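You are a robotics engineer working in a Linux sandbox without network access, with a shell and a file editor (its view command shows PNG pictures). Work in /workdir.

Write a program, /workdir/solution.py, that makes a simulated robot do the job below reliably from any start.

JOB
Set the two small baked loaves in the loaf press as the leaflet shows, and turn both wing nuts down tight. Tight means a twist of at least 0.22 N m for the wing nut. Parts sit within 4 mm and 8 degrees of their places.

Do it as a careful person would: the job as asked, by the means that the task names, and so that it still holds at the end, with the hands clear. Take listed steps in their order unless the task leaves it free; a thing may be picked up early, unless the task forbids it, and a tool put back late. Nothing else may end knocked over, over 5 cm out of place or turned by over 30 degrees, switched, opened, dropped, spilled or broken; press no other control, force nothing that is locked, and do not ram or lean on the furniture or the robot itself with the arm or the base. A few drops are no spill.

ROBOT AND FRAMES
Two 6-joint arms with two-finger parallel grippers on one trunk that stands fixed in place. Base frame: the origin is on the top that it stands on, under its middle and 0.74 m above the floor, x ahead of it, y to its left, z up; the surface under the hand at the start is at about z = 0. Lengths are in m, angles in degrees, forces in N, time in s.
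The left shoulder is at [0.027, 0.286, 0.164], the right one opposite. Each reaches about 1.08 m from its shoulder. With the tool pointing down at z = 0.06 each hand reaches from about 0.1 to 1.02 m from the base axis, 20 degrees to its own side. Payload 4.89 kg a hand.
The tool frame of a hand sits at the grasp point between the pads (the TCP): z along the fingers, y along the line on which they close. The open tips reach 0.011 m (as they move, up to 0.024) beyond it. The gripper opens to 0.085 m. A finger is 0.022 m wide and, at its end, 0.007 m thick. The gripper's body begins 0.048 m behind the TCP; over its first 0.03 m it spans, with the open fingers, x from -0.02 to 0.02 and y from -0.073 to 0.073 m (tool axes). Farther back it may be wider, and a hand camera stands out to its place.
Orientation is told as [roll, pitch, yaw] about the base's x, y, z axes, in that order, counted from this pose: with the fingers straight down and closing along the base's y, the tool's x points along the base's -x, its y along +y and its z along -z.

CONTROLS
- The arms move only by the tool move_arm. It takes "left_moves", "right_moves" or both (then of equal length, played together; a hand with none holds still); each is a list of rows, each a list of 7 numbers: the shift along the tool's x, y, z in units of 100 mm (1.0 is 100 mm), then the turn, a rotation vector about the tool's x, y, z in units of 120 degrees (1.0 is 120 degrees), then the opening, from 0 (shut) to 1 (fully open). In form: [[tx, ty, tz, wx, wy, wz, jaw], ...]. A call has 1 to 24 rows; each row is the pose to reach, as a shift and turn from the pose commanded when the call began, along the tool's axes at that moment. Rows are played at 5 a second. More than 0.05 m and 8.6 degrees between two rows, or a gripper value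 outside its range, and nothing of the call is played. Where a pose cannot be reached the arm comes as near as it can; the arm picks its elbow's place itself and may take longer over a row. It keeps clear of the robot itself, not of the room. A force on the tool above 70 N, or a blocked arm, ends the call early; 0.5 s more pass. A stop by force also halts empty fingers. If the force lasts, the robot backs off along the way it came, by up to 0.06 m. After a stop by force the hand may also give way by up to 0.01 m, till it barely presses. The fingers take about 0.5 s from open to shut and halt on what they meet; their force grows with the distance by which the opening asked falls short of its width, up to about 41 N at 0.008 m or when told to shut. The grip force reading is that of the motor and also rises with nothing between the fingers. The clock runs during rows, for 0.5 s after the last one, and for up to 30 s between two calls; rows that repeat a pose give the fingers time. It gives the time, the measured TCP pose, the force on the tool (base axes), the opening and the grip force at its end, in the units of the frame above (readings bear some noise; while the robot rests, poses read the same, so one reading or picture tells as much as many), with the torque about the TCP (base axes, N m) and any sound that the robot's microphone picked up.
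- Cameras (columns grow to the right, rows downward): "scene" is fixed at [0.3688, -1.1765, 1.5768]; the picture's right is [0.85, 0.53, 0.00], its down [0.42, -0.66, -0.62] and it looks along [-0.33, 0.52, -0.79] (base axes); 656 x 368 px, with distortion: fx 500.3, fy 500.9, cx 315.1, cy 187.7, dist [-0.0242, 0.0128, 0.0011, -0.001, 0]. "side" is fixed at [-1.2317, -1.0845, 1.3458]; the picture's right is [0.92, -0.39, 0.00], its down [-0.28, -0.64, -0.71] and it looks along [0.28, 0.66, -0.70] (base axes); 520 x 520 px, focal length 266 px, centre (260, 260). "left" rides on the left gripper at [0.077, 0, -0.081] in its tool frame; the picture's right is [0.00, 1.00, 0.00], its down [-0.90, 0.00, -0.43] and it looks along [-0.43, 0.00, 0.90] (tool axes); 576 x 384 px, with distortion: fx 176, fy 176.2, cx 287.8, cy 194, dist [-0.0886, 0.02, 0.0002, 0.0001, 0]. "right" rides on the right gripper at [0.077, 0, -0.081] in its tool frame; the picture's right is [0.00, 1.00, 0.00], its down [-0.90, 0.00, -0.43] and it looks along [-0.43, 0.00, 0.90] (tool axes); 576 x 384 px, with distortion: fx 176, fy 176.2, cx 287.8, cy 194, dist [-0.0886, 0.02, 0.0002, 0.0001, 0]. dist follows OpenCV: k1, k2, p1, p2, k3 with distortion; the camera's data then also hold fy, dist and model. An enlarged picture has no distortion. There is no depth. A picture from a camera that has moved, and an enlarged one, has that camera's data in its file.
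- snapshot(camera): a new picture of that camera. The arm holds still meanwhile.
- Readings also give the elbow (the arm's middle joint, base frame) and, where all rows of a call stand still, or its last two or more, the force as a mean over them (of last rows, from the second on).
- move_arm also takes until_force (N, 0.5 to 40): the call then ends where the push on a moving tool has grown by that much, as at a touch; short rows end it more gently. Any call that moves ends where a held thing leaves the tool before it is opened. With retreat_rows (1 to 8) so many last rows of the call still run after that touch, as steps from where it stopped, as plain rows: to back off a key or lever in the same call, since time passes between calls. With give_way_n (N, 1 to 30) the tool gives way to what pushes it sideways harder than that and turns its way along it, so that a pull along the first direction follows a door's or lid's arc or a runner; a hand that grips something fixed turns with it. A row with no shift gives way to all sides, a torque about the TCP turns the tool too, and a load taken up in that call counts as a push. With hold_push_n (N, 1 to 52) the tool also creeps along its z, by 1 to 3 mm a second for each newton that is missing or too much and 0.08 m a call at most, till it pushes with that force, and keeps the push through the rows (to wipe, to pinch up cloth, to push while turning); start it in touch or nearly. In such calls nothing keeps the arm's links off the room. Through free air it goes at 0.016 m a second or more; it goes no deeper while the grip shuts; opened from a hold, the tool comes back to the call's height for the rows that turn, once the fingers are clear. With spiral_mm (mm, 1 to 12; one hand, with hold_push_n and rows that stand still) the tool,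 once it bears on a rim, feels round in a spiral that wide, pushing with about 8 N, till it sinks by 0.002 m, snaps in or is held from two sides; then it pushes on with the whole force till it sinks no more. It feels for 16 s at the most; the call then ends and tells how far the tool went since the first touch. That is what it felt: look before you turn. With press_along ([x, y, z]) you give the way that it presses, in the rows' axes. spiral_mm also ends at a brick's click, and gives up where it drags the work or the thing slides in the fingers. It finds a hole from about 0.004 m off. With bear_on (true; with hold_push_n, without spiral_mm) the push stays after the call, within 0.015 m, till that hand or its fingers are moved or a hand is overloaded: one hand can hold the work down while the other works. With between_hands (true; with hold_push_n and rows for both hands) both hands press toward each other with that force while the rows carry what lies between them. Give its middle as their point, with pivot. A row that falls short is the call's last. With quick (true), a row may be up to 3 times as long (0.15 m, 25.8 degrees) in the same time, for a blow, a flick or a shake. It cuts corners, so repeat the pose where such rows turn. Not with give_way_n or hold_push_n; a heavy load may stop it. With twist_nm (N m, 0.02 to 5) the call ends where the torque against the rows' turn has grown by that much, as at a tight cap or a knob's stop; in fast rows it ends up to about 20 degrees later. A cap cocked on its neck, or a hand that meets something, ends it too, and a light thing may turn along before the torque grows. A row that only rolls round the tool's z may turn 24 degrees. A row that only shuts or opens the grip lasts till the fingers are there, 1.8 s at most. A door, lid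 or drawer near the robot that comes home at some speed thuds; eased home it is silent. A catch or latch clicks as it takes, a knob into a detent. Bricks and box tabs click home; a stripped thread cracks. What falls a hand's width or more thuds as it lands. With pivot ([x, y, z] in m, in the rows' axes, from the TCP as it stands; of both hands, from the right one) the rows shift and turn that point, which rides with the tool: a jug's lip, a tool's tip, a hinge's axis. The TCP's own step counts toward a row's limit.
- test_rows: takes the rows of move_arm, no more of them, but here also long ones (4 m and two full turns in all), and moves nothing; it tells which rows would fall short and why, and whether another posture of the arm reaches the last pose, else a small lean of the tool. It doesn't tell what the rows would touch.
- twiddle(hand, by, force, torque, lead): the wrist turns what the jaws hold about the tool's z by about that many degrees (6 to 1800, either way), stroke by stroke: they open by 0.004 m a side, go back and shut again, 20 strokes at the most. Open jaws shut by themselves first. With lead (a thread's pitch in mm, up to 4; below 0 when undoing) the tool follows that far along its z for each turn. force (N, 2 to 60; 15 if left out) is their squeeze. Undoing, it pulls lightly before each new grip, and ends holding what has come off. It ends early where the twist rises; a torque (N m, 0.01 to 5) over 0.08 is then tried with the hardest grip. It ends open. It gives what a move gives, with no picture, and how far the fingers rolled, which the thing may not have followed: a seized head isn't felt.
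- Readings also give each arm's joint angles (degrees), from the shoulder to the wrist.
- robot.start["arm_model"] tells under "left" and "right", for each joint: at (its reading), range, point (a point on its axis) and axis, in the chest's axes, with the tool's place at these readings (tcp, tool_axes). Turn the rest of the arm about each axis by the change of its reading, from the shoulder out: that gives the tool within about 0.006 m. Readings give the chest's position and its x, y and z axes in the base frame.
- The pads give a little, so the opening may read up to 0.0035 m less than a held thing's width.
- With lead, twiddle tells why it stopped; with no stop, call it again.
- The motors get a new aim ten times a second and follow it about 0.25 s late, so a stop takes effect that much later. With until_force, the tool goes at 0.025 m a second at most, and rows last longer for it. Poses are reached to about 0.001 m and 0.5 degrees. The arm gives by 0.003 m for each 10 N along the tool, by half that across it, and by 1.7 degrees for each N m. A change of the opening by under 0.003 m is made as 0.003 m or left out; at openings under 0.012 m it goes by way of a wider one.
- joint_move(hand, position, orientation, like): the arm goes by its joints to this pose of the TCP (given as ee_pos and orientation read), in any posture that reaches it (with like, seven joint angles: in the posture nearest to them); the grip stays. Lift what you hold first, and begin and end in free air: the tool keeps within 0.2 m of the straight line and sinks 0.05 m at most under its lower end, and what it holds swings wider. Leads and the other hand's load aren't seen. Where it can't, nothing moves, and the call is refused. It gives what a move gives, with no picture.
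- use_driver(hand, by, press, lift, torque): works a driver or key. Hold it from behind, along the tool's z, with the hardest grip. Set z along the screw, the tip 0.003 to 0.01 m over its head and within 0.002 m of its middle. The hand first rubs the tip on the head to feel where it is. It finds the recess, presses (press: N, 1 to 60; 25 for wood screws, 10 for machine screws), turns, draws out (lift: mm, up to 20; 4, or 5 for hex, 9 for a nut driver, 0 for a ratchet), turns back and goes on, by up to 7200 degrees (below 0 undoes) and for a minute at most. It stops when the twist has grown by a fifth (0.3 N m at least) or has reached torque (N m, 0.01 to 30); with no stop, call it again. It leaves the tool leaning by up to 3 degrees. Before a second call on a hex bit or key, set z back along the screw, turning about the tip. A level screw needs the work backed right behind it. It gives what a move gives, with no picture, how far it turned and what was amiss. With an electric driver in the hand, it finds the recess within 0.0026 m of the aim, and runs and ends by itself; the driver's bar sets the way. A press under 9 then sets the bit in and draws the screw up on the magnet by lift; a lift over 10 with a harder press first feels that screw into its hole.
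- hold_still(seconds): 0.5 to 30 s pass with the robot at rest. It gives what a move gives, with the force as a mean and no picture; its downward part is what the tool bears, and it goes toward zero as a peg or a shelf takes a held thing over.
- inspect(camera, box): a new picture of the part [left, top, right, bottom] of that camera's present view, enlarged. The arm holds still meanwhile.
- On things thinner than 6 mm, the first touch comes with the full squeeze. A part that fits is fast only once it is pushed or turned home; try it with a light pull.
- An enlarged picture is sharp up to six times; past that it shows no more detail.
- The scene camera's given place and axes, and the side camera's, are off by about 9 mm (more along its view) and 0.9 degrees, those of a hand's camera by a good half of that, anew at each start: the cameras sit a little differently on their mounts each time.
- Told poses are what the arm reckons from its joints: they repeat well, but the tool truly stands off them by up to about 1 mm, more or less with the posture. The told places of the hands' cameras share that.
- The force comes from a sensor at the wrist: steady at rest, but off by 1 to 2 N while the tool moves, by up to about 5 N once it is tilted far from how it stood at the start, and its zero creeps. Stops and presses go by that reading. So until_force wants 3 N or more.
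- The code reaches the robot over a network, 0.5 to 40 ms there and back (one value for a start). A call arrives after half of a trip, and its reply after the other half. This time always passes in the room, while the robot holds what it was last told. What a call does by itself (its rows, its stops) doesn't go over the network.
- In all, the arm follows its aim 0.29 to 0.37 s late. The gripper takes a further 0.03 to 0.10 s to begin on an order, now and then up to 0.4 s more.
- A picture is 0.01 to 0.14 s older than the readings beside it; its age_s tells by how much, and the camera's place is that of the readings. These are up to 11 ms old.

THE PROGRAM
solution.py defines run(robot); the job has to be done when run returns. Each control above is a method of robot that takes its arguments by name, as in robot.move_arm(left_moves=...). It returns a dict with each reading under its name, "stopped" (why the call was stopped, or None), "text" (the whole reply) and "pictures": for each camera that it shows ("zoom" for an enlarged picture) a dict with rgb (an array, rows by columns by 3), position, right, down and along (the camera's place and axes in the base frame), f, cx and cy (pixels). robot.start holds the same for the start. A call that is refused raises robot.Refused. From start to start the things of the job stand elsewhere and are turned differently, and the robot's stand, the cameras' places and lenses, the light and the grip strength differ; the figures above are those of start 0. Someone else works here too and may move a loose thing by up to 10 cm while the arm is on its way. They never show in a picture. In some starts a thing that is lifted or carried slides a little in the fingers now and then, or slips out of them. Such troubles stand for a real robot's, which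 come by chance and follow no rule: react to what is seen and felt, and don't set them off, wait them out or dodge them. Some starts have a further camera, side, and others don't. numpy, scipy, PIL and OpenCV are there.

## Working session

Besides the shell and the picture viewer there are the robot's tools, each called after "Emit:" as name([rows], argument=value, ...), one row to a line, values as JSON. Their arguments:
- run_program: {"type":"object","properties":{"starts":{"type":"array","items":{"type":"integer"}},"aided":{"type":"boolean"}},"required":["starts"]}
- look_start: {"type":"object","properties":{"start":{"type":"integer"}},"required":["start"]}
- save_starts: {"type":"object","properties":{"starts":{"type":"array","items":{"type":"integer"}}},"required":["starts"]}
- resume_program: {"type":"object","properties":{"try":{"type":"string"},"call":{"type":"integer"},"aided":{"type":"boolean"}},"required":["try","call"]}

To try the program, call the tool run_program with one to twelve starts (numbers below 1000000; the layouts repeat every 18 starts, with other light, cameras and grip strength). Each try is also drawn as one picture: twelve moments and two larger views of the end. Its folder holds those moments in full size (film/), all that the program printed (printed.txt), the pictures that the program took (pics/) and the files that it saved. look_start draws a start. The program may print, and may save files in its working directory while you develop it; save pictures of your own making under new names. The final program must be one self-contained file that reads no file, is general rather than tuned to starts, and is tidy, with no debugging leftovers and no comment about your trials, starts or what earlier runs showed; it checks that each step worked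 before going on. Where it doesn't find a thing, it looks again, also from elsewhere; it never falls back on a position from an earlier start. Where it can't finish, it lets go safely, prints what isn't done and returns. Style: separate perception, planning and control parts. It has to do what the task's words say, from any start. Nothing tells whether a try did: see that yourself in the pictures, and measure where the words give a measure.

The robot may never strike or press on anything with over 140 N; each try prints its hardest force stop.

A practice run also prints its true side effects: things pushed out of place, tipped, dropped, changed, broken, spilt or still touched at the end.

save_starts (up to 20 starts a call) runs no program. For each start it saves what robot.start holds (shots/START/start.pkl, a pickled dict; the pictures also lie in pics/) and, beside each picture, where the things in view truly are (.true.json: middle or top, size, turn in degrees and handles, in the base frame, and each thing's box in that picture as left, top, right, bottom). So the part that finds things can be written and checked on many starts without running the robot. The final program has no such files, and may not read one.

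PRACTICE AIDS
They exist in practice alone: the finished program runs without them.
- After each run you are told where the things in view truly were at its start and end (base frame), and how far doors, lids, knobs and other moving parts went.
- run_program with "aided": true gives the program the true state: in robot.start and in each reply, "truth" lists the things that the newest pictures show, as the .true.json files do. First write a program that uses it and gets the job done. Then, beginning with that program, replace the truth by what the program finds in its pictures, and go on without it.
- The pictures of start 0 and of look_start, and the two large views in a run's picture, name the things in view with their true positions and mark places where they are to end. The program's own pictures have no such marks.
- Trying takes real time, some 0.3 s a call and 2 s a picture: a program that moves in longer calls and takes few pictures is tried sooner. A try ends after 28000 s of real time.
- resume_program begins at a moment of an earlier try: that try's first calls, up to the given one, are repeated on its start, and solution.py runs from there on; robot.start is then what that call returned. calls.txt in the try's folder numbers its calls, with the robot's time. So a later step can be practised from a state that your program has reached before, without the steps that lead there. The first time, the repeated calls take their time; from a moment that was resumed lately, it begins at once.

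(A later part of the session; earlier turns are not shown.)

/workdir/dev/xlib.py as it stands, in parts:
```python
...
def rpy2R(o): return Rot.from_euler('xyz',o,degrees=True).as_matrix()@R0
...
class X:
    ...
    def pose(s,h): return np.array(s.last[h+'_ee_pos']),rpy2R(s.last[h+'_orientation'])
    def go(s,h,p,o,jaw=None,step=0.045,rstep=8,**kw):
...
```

View /tmp/a.png

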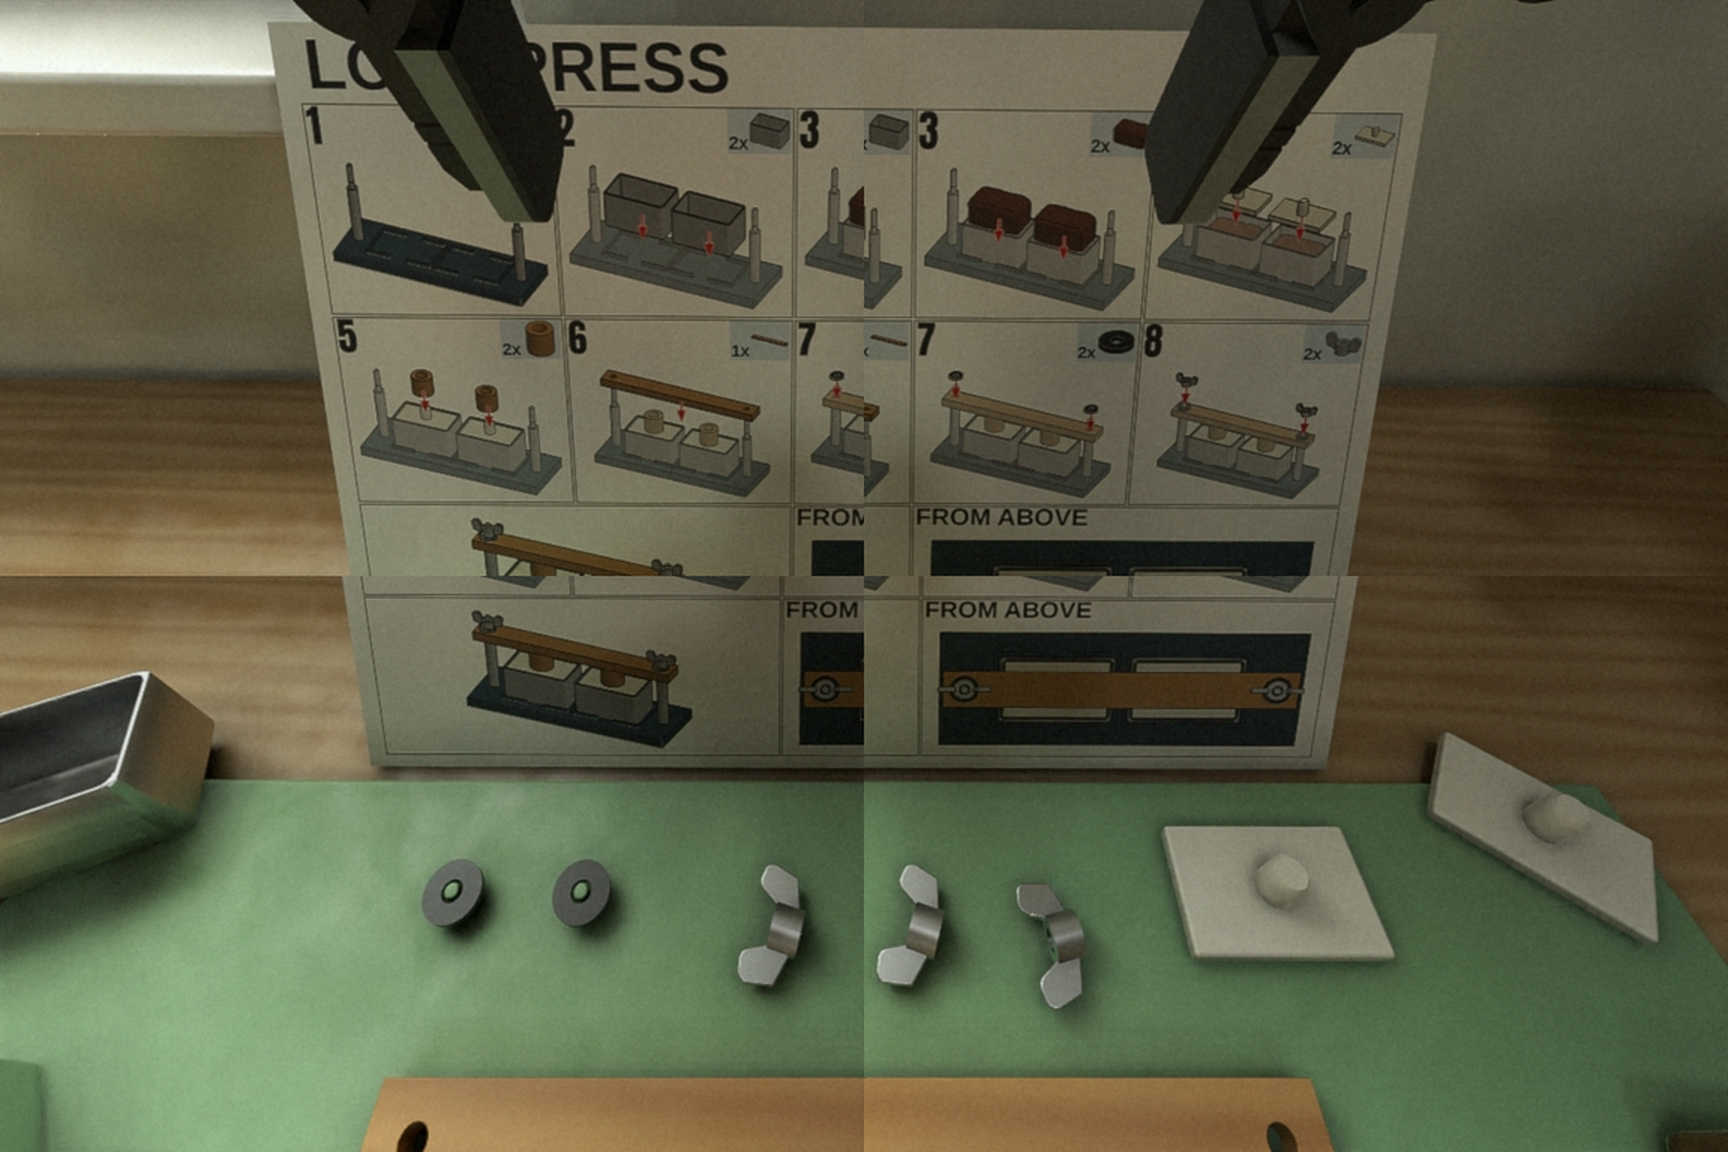

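View /tmp/b.png

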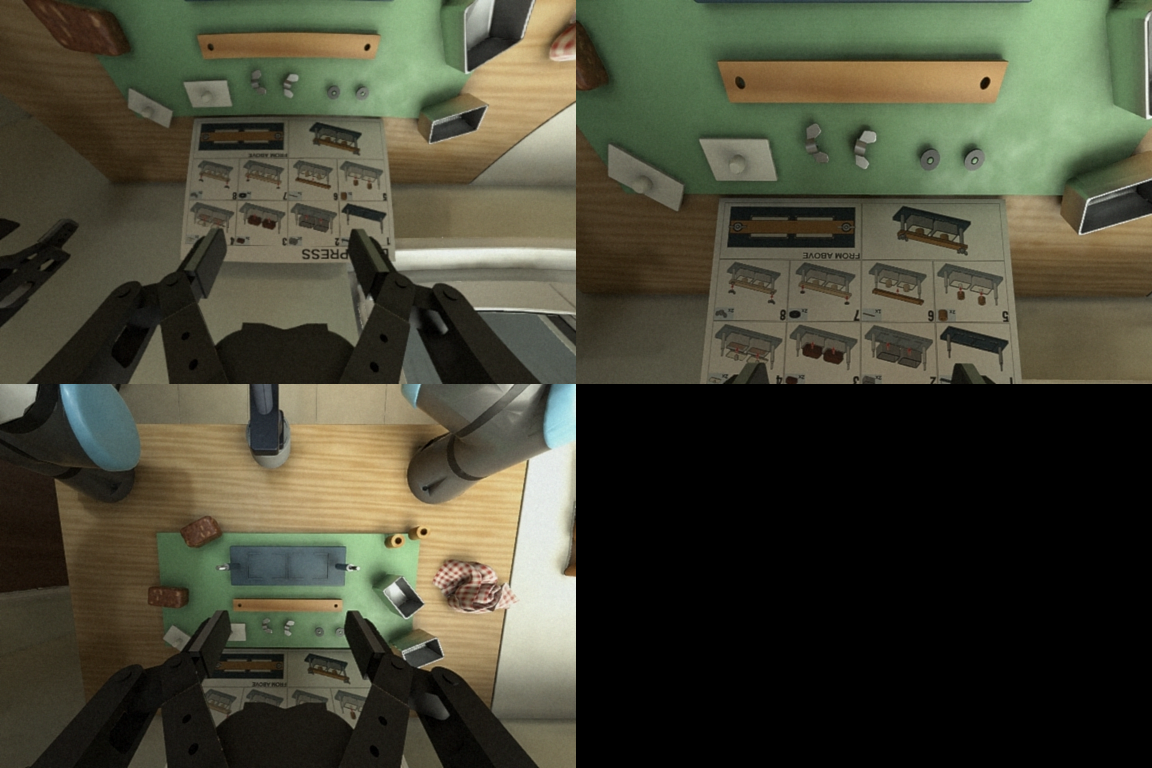

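View /workdir/runs/002_start10/film.png

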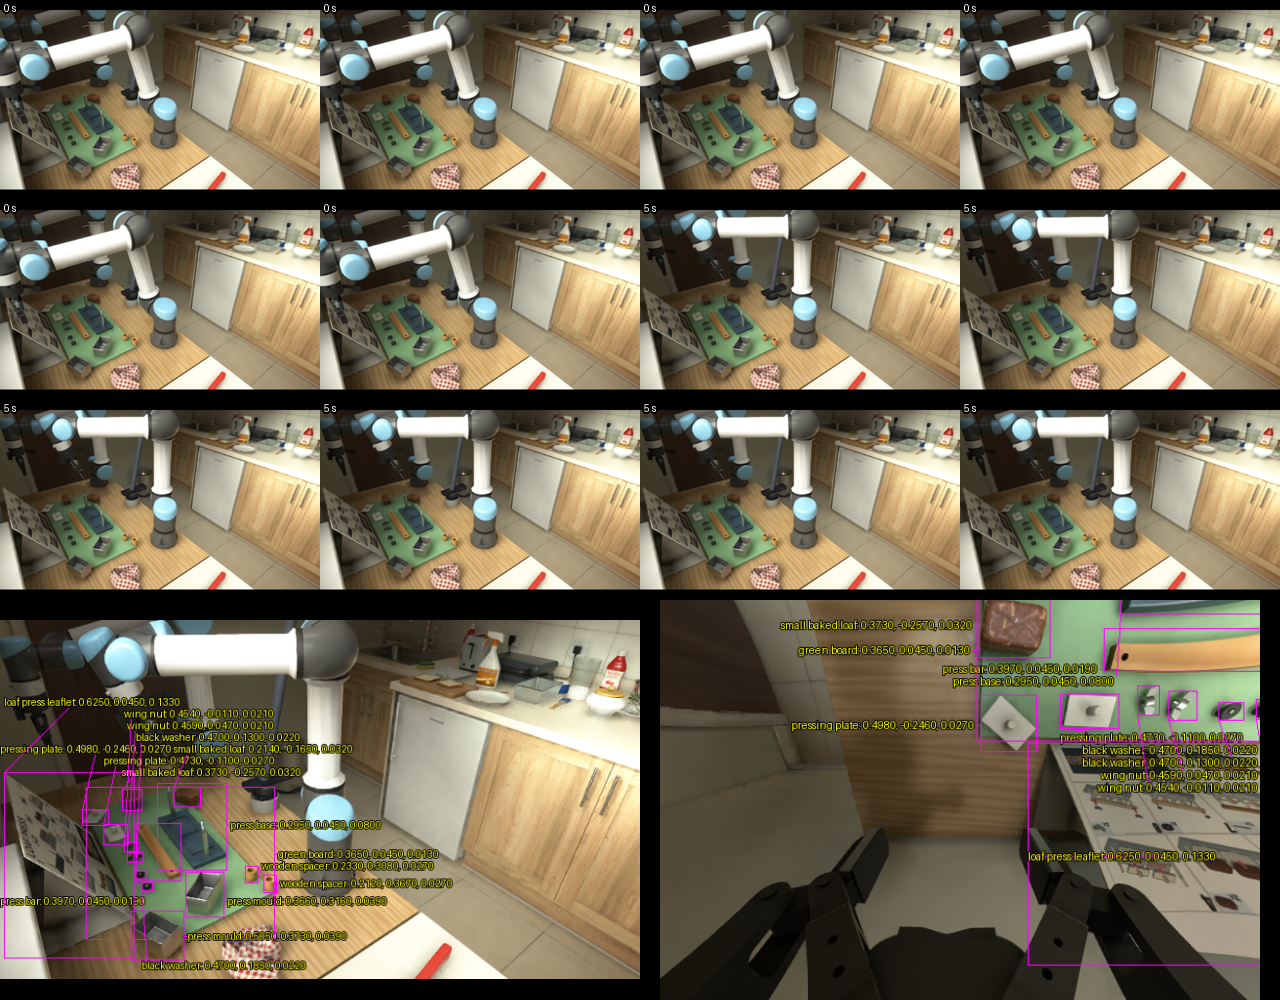

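```bash
cd /workdir; cat >> dev/xlib.py <<'E'
    def zoom(s,cam,P,rad,name=None,last={}):
        """enlarged picture round point P"""
        if cam in('left','right'):
            c=s.r.start['pictures'][cam]
            p0,Ra=np.array(s.r.start[cam+'_ee_pos']),rpy2R(s.r.start[cam+'_orientation'])
            p1,Rb=s.pose(cam); T=Rb@Ra.T
            pos=p1+T@(np.array(c['position'])-p0); A=np.array([c['right'],c['down'],c['along']])@T.T
        else:
            c=s.r.start['pictures'][cam]; pos=np.array(c['position']); A=np.array([c['right'],c['down'],c['along']])
        q=A@(np.array(P)-pos); x,y=q[:2]/q[2]; r2=x*x+y*y; k=c.get('dist',[0,0]); g=1+k[0]*r2+k[1]*r2*r2
        u,v=c['cx']+c['f']*x*g,c['cy']+c['f']*y*g; hh=c['f']*rad/q[2]; hw=hh*1.5
        H,W=c['rgb'].shape[:2]
        box=[max(0,u-hw),max(0,v-hh),min(W,u+hw),min(H,v+hh)]
        r=s.r.inspect(camera=cam,box=[int(round(b)) for b in box]); print('zoom',name,box,r['text'],r['pictures']['zoom']['f'])
        return r
E
cat > dev/e2.py <<'E'
def run(robot):
    x=X(robot)
    # base from above and from the side
    x.go('left',[0.37,0.045,0.2],[0,20,0])
    x.zoom('left',[0.295,0.045,0.03],0.11,'base top')
    x.zoom('left',[0.295,0.11,0.03],0.055,'base top L')
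    x.zoom('left',[0.295,-0.02,0.03],0.055,'base top R')
    x.go('left',[0.40,0.17,0.22],[0,0,180-15][:2]+[120])
    x.go('left',[0.37,0.17,0.2],[0,0,170])
    x.zoom('left',[0.295,0.165,0.12],0.04,'stud')
    x.go('left',[0.37,0.17,0.15],[0,25,170][:1]+[-25,170])
    x.zoom('left',[0.295,0.165,0.12],0.04,'stud')
    x.zoom('left',[0.295,0.165,0.04],0.04,'stud')
    x.go('left',[0.40,0.17,0.22],[0,0,170])
    x.go('left',[0.45,0.045,0.2],[0,0,0])
    x.go('left',[0.49,0.047,0.1],[0,0,0])
    x.zoom('left',[0.459,0.047,0.021],0.022,'nut')
    x.zoom('left',[0.454,-0.011,0.021],0.022,'nut')
    x.zoom('left',[0.47,0.13,0.021],0.022,'washer')
    x.zoom('left',[0.397,0.17,0.021],0.03,'bar hole')
    x.zoom('left',[0.473,-0.11,0.021],0.04,'plate')
    x.go('left',[0.45,0.3,0.2],[0,0,0])
    x.go('left',[0.42,0.316,0.13],[0,0,0])
    x.zoom('left',[0.366,0.316,0.04],0.06,'mould')
    x.zoom('left',[0.505,0.373,0.04],0.06,'mould')
    x.go('left',[0.3,0.32,0.13],[0,0,0])
    x.zoom('left',[0.233,0.308,0.027],0.03,'spacer')
    x.go('right',[0.42,-0.257,0.12],[0,0,0])
    x.zoom('right',[0.373,-0.257,0.03],0.05,'loaf')
    x.zoom('right',[0.498,-0.246,0.03],0.05,'plate')
E
cat dev/xlib.py dev/e2.py > solution.py
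cat > dev/mont.py <<'E'
import sys,glob,os
from PIL import Image,ImageDraw
def mont(files,out,cols=3,size=None,rot=0):
    ims=[Image.open(f).convert('RGB') for f in files]
    w,h=size or (max(i.width for i in ims),max(i.height for i in ims))
    M=Image.new('RGB',(w*cols,h*((len(ims)+cols-1)//cols)))
    for k,(f,i) in enumerate(zip(files,ims)):
        s=min(w/i.width,h/i.height)
        if s!=1: i=i.resize((int(i.width*s),int(i.height*s)),Image.LANCZOS)
        if rot: i=i.rotate(rot)
        ImageDraw.Draw(i).text((3,3),os.path.basename(f),fill=(255,255,0))
        M.paste(i,((k%cols)*w,(k//cols)*h))
    M.save(out)
if __name__=='__main__':
    size=tuple(map(int,os.environ['SZ'].split('x'))) if 'SZ' in os.environ else None
    mont(sys.argv[3:],sys.argv[1],int(sys.argv[2]),size)
E
```

```text
(no output)
```

Emit:
run_program(starts=[10])

```text
start 10: the program ran to its end; ended at 22 s after 27 calls; force stops 0; side effects: none; picture: runs/003_start10/film.png
truly, at the start (base frame, m): press base middle [0.295, 0.045, 0.08], turned -90.0 degrees; press bar middle [0.397, 0.045, 0.019], turned -90.0 degrees; press mould middle [0.505, 0.373, 0.039], turned 114.0 degrees; small baked loaf middle [0.373, -0.257, 0.032], turned 84.0 degrees; pressing plate middle [0.473, -0.11, 0.027], turned -90.0 degrees; wooden spacer middle [0.212, 0.367, 0.027], turned 84.0 degrees; black washer middle [0.47, 0.185, 0.022], turned -90.0 degrees; press mould middle [0.366, 0.316, 0.039], turned -139.0 degrees; small baked loaf middle [0.214, -0.165, 0.032], turned -63.0 degrees; pressing plate middle [0.498, -0.246, 0.027], turned -128.0 degrees; wooden spacer middle [0.233, 0.308, 0.027], turned 159.0 degrees; black washer middle [0.47, 0.13, 0.022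], turned -90.0 degrees; wing nut middle [0.459, 0.047, 0.021], turned 163.0 degrees; wing nut middle [0.454, -0.011, 0.021], turned -168.0 degrees; loaf press leaflet middle [0.625, 0.045, 0.133], turned -90.0 degrees; green board middle [0.365, 0.045, 0.013], turned -90.0 degrees
truly, at the end (base frame, m): press base middle [0.295, 0.045, 0.08], turned -90.0 degrees; press bar middle [0.397, 0.045, 0.019], turned -90.0 degrees; press mould middle [0.505, 0.373, 0.039], turned 114.0 degrees; small baked loaf middle [0.373, -0.257, 0.032], turned 84.0 degrees; pressing plate middle [0.473, -0.11, 0.027], turned -90.0 degrees; wooden spacer middle [0.212, 0.367, 0.027], turned 84.0 degrees; black washer middle [0.47, 0.185, 0.022], turned -90.0 degrees; press mould middle [0.366, 0.316, 0.039], turned -139.0 degrees; small baked loaf middle [0.214, -0.165, 0.032], turned -63.0 degrees; pressing plate middle [0.498, -0.246, 0.027], turned -128.0 degrees; wooden spacer middle [0.233, 0.308, 0.027], turned 159.0 degrees; black washer middle [0.47, 0.13, 0.022], turned -90.0 degrees; wing nut middle [0.459, 0.047, 0.021], turned 163.0 degrees; wing nut middle [0.454, -0.011, 0.021], turned -168.0 degrees; red napkin middle [0.356, 0.535, 0.021], its own corners [[0.315, 0.556, 0.001], [0.341, 0.435, 0.003], [0.331, 0.595, 0.03], [0.366, 0.623, 0.001]], 20% lying open; green board middle [0.365, 0.045, 0.013], turned -90.0 degrees
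7 0.1  ] -> [0.4899, 0.0471, 0.0997] [0.0, -0.1, 0.1] None F [-0.1, 0.0, 0.0] gap 0.0853 t 15.8 [] 0.7
zoom nut [np.float64(253.0115546153038), np.float64(140.41862368024618), np.float64(323.7430295523968), np.float64(187.5729403049749)] 7.89 times; it has an f, cx and cy of its own 1388.5
zoom nut [np.float64(190.45641911294024), np.float64(134.96972660202294), np.float64(262.14019138274807), np.float64(182.75890811522817)] 7.61 times; it has an f, cx and cy of its own 1339.6
zoom washer [np.float64(338.5372777341623), np.float64(152.94156635232062), np.float64(407.27002492936225), np.float64(198.76339781578727)] 7.88 times; it has an f, cx and cy of its own 1387.6
zoom bar hole [np.float64(376.41490374861996), np.float64(56.97648255271767), np.float64(491.5074497594401), np.float64(133.70484655993107)] 4.26 times; it has an f, cx and cy of its own 750.4
zoom plate [np.float64(73.75467417219411), np.float64(137.0318372305381), np.float64(197.8709222951476), np.float64(219.77600264584044)] 3.98 times; it has an f, cx and cy of its own 699.8
go left [0.45 0.3  0.2 ] -> [0.4498, 0.3003, 0.1997] [-0.3, -0.2, 0.1] None F [0.0, 0.3, 0.0] gap 0.0853 t 18.0 [] 0.76
go left [0.42  0.316 0.13 ] -> [0.4203, 0.3162, 0.1306] [0.1, 0.3, 0.1] None F [0.3, -0.2, 0.3] gap 0.0853 t 19.1 [] 0.42
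zoom mould [np.float64(192.50483481417868), np.float64(73.4101557607197), np.float64(383.90289890231975), np.float64(201.00886515281377)] 2.82 times; it has an f, cx and cy of its own 496.6
zoom mould [np.float64(261.1877650672493), np.float64(202.74374676312658), np.float64(402.2751049882712), np.float64(296.80197337714117)] 3.82 times; it has an f, cx and cy of its own 672.4
go left [0.3  0.32 0.13] -> [0.3001, 0.3201, 0.1298] [0.1, -0.1, -0.4] None F [-0.4, 0.5, 0.2] gap 0.0853 t 20.4 [] 0.46
zoom spacer [np.float64(229.0674956339983), np.float64(90.75748682620147), np.float64(322.0058923487727), np.float64(152.7164179693844)] 5.83 times; it has an f, cx and cy of its own 1025.2
go right [ 0.42  -0.257  0.12 ] -> [0.4202, -0.2574, 0.1197] [-0.1, -0.1, 0.1] None F [0.3, 0.2, -0.4] gap 0.0853 t 22.1 [] 0.61
zoom loaf [np.float64(209.12612246681346), np.float64(91.99015993192862), np.float64(367.3207288234018), np.float64(197.45323083632084)] 3.48 times; it has an f, cx and cy of its own 612.4
zoom plate [np.float64(236.59472319769125), np.float64(206.19334550522055), np.float64(356.19847640916237), np.float64(285.92918097953464)] 4.61 times; it has an f, cx and cy of its own 811.7
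```

```bash
cd /workdir/runs/003_start10/pics; ls *zoom.png; F=($(ls *zoom.png)); python3 /workdir/dev/mont.py /tmp/a.png 3 ${F[@]:0:9}; python3 /workdir/dev/mont.py /tmp/b.png 3 ${F[@]:9:9}
```

```text
002_zoom.png
003_zoom.png
004_zoom.png
008_zoom.png
010_zoom.png
011_zoom.png
016_zoom.png
017_zoom.png
018_zoom.png
019_zoom.png
020_zoom.png
023_zoom.png
024_zoom.png
027_zoom.png
029_zoom.png
030_zoom.png
```

View /tmp/a.png

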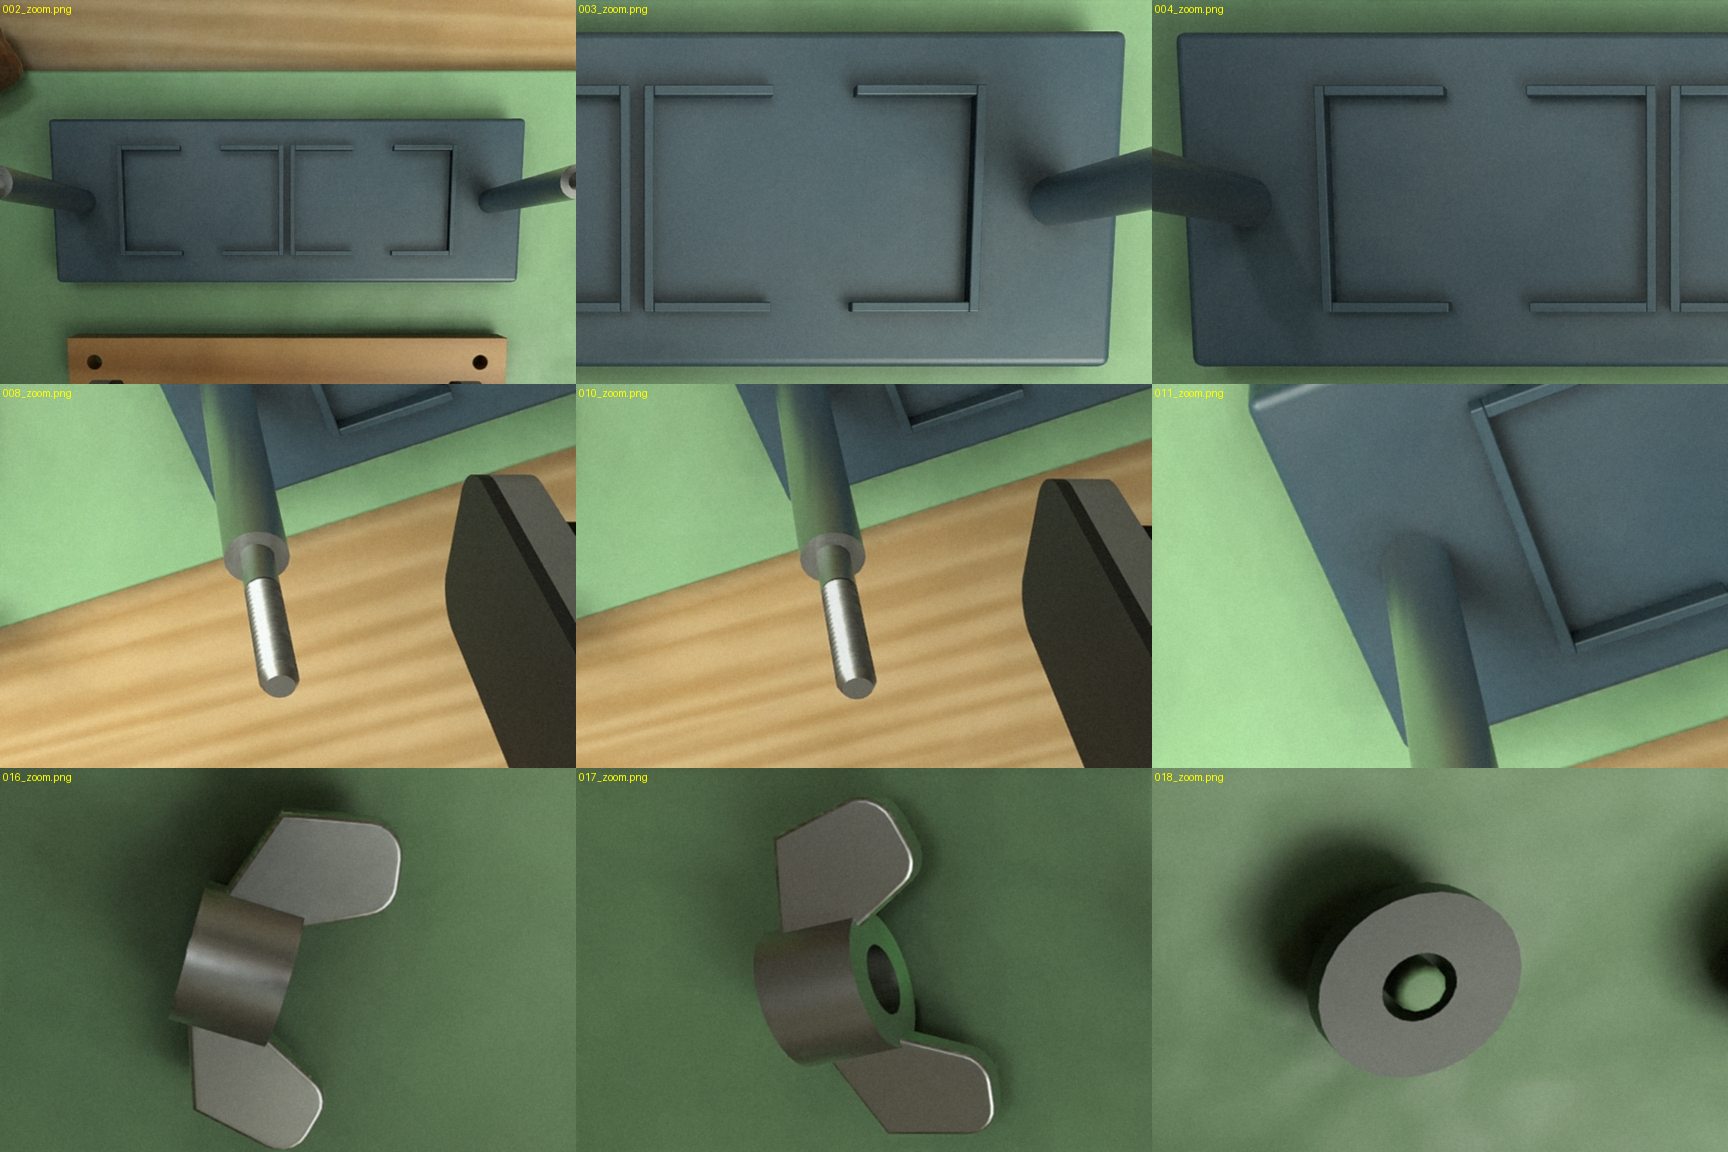

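View /tmp/b.png

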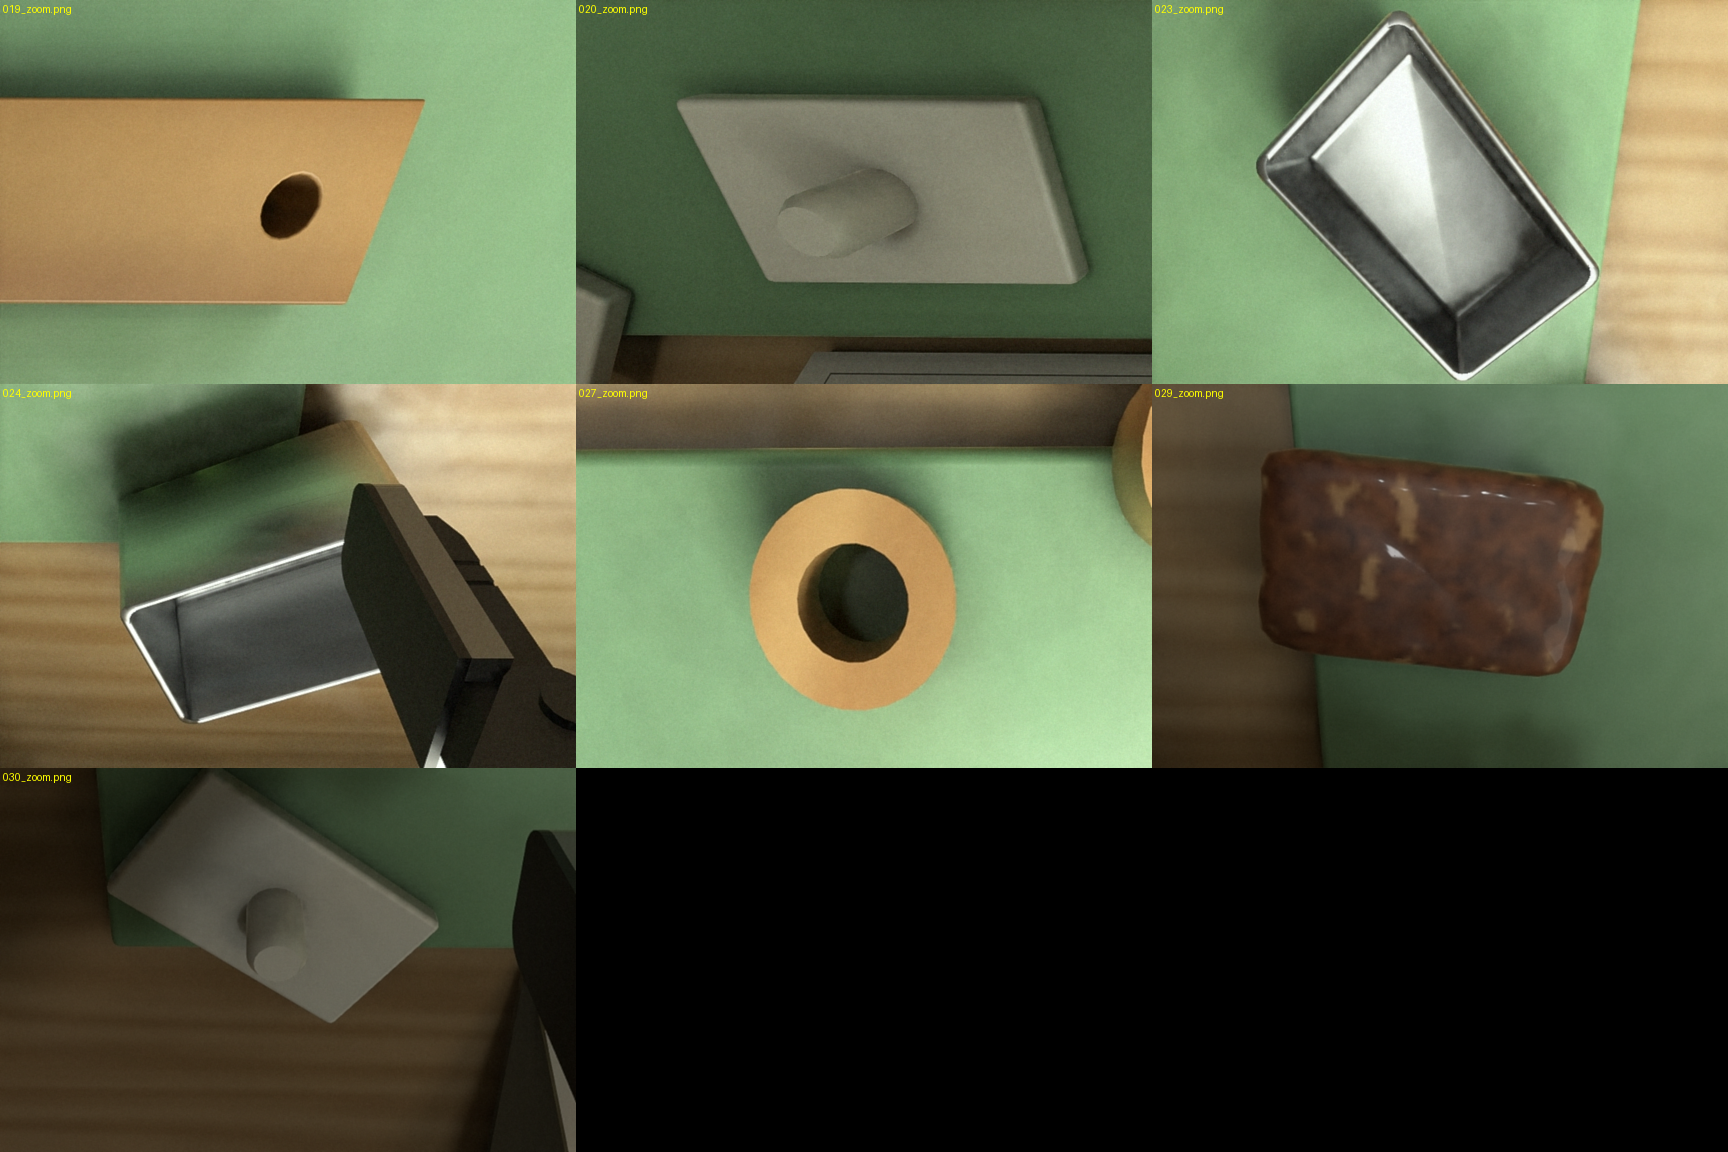

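```bash
cd /workdir; cat > /tmp/c.py <<'E'
import pickle,numpy as np,sys
sys.path.insert(0,'dev')
from xlib import *
np.set_printoptions(precision=3,suppress=True,linewidth=200)
import cv2
tiles=[]
for s in range(18):
    d=pickle.load(open(f'shots/{s}/start.pkl','rb'))
    o=''
    for h in('left','right'):
        c=d['pictures'][h]; R=rpy2R(d[h+'_orientation']); p=np.array(d[h+'_ee_pos'])
        al=R.T@c['along']
        o+=f"{R.T@(c['position']-p)} tilt {np.degrees(np.arctan2(-al[0],al[2])):.1f} ry {(R.T@c['right'])[1]:.2f} f {c['f']} {c['rgb'].shape[:2]} {c.get('dist',[0])[0]} {c.get('model')} | "
    print(s,o,d['pictures']['scene']['position'])
    import json
    t=[x for x in json.load(open(f'shots/{s}/pics/000_scene.true.json'))['things'] if 'leaflet' in x['name']][0]
    c=d['pictures']['left']; cx,cy,_=t['centre']
    u,v=np.meshgrid(np.linspace(0,1,420),np.linspace(0,1,320))
    P=np.stack([cx+0.0965-0.193*v,cy+0.21-0.42*u,0.265*(1-v)],-1)-c['position']
    x,y=P@c['right']/(P@c['along']),P@c['down']/(P@c['along']); r2=x*x+y*y; k=c['dist']; g=1+k[0]*r2+k[1]*r2*r2
    tiles.append(cv2.remap(c['rgb'],(c['cx']+c['f']*x*g).astype('f4'),(c['cy']+c['f']*y*g).astype('f4'),cv2.INTER_CUBIC))
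M=np.vstack([np.hstack([cv2.resize(t,(315,240),interpolation=cv2.INTER_AREA) for t in tiles[i*6:i*6+6]]) for i in range(3)])
Image.fromarray(M).save('/tmp/a.png')
E
python3 /tmp/c.py
```

```text
0 [ 0.076  0.001 -0.082] tilt 25.5 ry 1.00 f 176.0 (384, 576) -0.0886 radial | [ 0.077  0.    -0.082] tilt 25.5 ry 1.00 f 176.0 (384, 576) -0.0886 radial |  [ 0.369 -1.177  1.577]
1 [ 0.077  0.001 -0.082] tilt 25.6 ry 1.00 f 176.0 (384, 576) -0.0886 radial | [ 0.077 -0.    -0.081] tilt 25.5 ry 1.00 f 176.0 (384, 576) -0.0886 radial |  [0.013 1.354 1.12 ]
2 [ 0.078 -0.    -0.082] tilt 25.5 ry 1.00 f 176.0 (384, 576) -0.0886 radial | [ 0.076 -0.    -0.082] tilt 25.5 ry 1.00 f 176.0 (384, 576) -0.0886 radial |  [ 0.571 -1.042  0.675]
3 [ 0.077 -0.001 -0.082] tilt 25.5 ry 1.00 f 176.0 (384, 576) -0.0886 radial | [ 0.077  0.    -0.082] tilt 25.5 ry 1.00 f 176.0 (384, 576) -0.0886 radial |  [ 0.267 -0.573  1.55 ]
4 [ 0.077 -0.001 -0.082] tilt 25.4 ry 1.00 f 176.0 (384, 576) -0.0886 radial | [ 0.076 -0.    -0.081] tilt 25.4 ry 1.00 f 176.0 (384, 576) -0.0886 radial |  [-0.09  -0.005  0.834]
5 [ 0.077 -0.001 -0.082] tilt 25.6 ry 1.00 f 176.0 (384, 576) -0.0886 radial | [ 0.076 -0.    -0.081] tilt 25.6 ry 1.00 f 176.0 (384, 576) -0.0886 radial |  [ 0.457 -0.429  1.371]
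6 [ 0.078  0.001 -0.082] tilt 25.5 ry 1.00 f 176.0 (384, 576) -0.0886 radial | [ 0.077 -0.001 -0.082] tilt 25.5 ry 1.00 f 176.0 (384, 576) -0.0886 radial |  [0.074 1.571 1.376]
7 [ 0.077  0.001 -0.082] tilt 25.4 ry 1.00 f 176.0 (384, 576) -0.0886 radial | [ 0.077 -0.    -0.081] tilt 25.4 ry 1.00 f 176.0 (384, 576) -0.0886 radial |  [-0.095 -0.002  0.83 ]
8 [ 0.077 -0.001 -0.082] tilt 25.5 ry 1.00 f 176.0 (384, 576) -0.0886 radial | [ 0.076 -0.    -0.082] tilt 25.5 ry 1.00 f 176.0 (384, 576) -0.0886 radial |  [0.678 0.884 0.683]
9 [ 0.078  0.    -0.082] tilt 25.5 ry 1.00 f 176.0 (384, 576) -0.0886 radial | [ 0.077 -0.    -0.081] tilt 25.5 ry 1.00 f 176.0 (384, 576) -0.0886 radial |  [ 0.217 -0.646  1.488]
10 [ 0.076 -0.    -0.082] tilt 25.4 ry 1.00 f 176.0 (384, 576) -0.0886 radial | [ 0.076  0.    -0.081] tilt 25.4 ry 1.00 f 176.0 (384, 576) -0.0886 radial |  [0.624 1.065 0.764]
11 [ 0.078  0.001 -0.082] tilt 25.5 ry 1.00 f 176.0 (384, 576) -0.0886 radial | [ 0.077 -0.    -0.082] tilt 25.5 ry 1.00 f 176.0 (384, 576) -0.0886 radial |  [ 0.18  -0.43   1.551]
12 [ 0.078 -0.001 -0.082] tilt 25.4 ry 1.00 f 176.0 (384, 576) -0.0886 radial | [ 0.077 -0.001 -0.082] tilt 25.5 ry 1.00 f 176.0 (384, 576) -0.0886 radial |  [ 0.482 -0.57   1.41 ]
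13 [ 0.077 -0.001 -0.082] tilt 25.5 ry 1.00 f 176.0 (384, 576) -0.0886 radial | [ 0.076 -0.    -0.082] tilt 25.6 ry 1.00 f 176.0 (384, 576) -0.0886 radial |  [-0.181  1.469  1.043]
14 [ 0.077 -0.001 -0.082] tilt 25.4 ry 1.00 f 176.0 (384, 576) -0.0886 radial | [ 0.077  0.    -0.081] tilt 25.5 ry 1.00 f 176.0 (384, 576) -0.0886 radial |  [0.139 1.222 1.115]
15 [ 0.077 -0.001 -0.082] tilt 25.5 ry 1.00 f 176.0 (384, 576) -0.0886 radial | [ 0.077  0.    -0.081] tilt 25.5 ry 1.00 f 176.0 (384, 576) -0.0886 radial |  [-0.093 -0.005  0.832]
16 [ 0.076  0.001 -0.082] tilt 25.5 ry 1.00 f 176.0 (384, 576) -0.0886 radial | [ 0.077  0.    -0.082] tilt 25.5 ry 1.00 f 176.0 (384, 576) -0.0886 radial |  [0.654 1.142 0.47 ]
17 [ 0.077  0.001 -0.082] tilt 25.4 ry 1.00 f 176.0 (384, 576) -0.0886 radial | [ 0.077  0.    -0.082] tilt 25.4 ry 1.00 f 176.0 (384, 576) -0.0886 radial |  [0.052 1.575 1.372]
```

View /tmp/a.png

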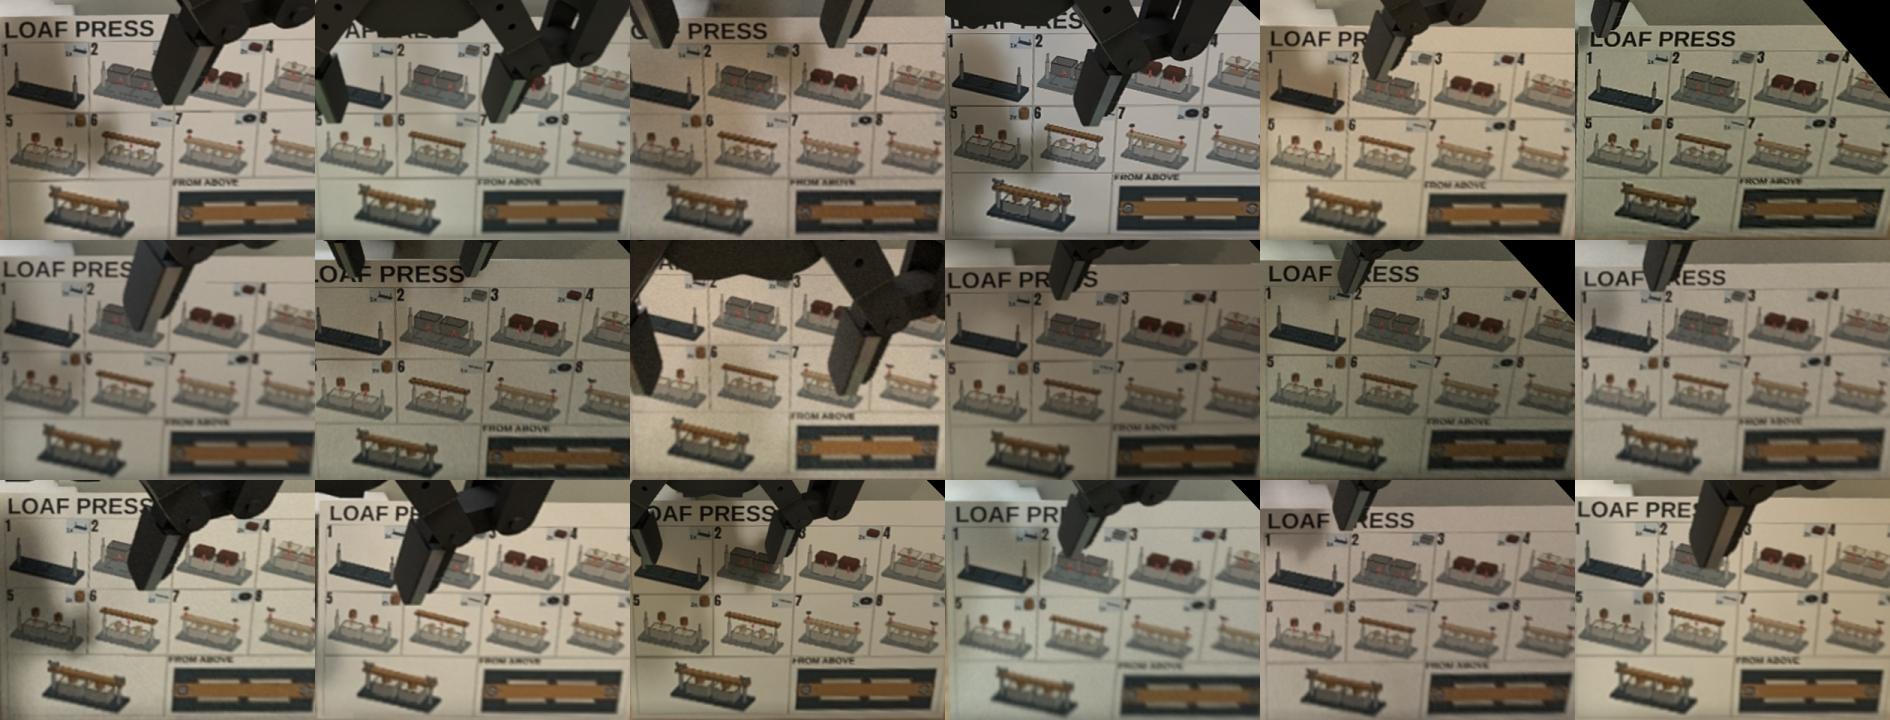

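```bash
cd /workdir; df -h . | tail -1; tr '\n' ';' < runs/003_start10/calls.txt; echo; grep "^go" runs/003_start10/printed.txt | cut -c1-250
```

```text
/dev/vda        252G  1.5G   80G   2% /
1 2.3 s move_arm;2 2.3 s inspect;3 2.3 s inspect;4 2.4 s inspect;5 6.2 s move_arm;6 8.1 s move_arm;7 8.1 s inspect;8 9.0 s move_arm;9 9.0 s inspect;10 9.0 s inspect;11 9.9 s move_arm;12 14.6 s move_arm;13 15.8 s move_arm;14 15.9 s inspect;15 15.9 s inspect;16 15.9 s inspect;17 15.9 s inspect;18 16.0 s inspect;19 18.0 s move_arm;20 19.1 s move_arm;21 19.1 s inspect;22 19.1 s inspect;23 20.4 s move_arm;24 20.4 s inspect;25 22.1 s move_arm;26 22.1 s inspect;27 22.1 s inspect;
go left [0.37  0.045 0.2  ] -> [0.37, 0.0443, 0.2003] [0.2, 19.8, -0.2] None F [0.4, 0.1, 0.1] gap 0.0853 t 2.3 [] 0.96
go left [0.4  0.17 0.22] -> [0.3995, 0.1711, 0.2193] [0.5, 0.2, 120.1] None F [-0.2, 0.2, 0.0] gap 0.0853 t 6.2 [] 1.49
go left [0.37 0.17 0.2 ] -> [0.3778, 0.171, 0.2052] [-0.2, -0.1, 156.6] None F [0.2, -0.1, -0.1] gap 0.0853 t 8.1 [] 1.0
go left [0.37 0.17 0.15] -> [0.3785, 0.1718, 0.2028] [0.5, -1.2, 157.1] None F [-0.1, 0.3, 0.0] gap 0.0853 t 9.0 [] 0.38
go left [0.4  0.17 0.22] -> [0.379, 0.1726, 0.2035] [0.5, -1.3, 157.1] None F [-0.1, 0.0, 0.0] gap 0.0853 t 9.9 [] 0.3
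go left [0.45  0.045 0.2  ] -> [0.4502, 0.0445, 0.2004] [0.0, -0.2, 0.0] None F [-0.4, 0.5, 0.5] gap 0.0853 t 14.6 [] 1.46
go left [0.49  0.047 0.1  ] -> [0.4899, 0.0471, 0.0997] [0.0, -0.1, 0.1] None F [-0.1, 0.0, 0.0] gap 0.0853 t 15.8 [] 0.7
go left [0.45 0.3  0.2 ] -> [0.4498, 0.3003, 0.1997] [-0.3, -0.2, 0.1] None F [0.0, 0.3, 0.0] gap 0.0853 t 18.0 [] 0.76
go left [0.42  0.316 0.13 ] -> [0.4203, 0.3162, 0.1306] [0.1, 0.3, 0.1] None F [0.3, -0.2, 0.3] gap 0.0853 t 19.1 [] 0.42
go left [0.3  0.32 0.13] -> [0.3001, 0.3201, 0.1298] [0.1, -0.1, -0.4] None F [-0.4, 0.5, 0.2] gap 0.0853 t 20.4 [] 0.46
go right [ 0.42  -0.257  0.12 ] -> [0.4202, -0.2574, 0.1197] [-0.1, -0.1, 0.1] None F [0.3, 0.2, -0.4] gap 0.0853 t 22.1 [] 0.61
```

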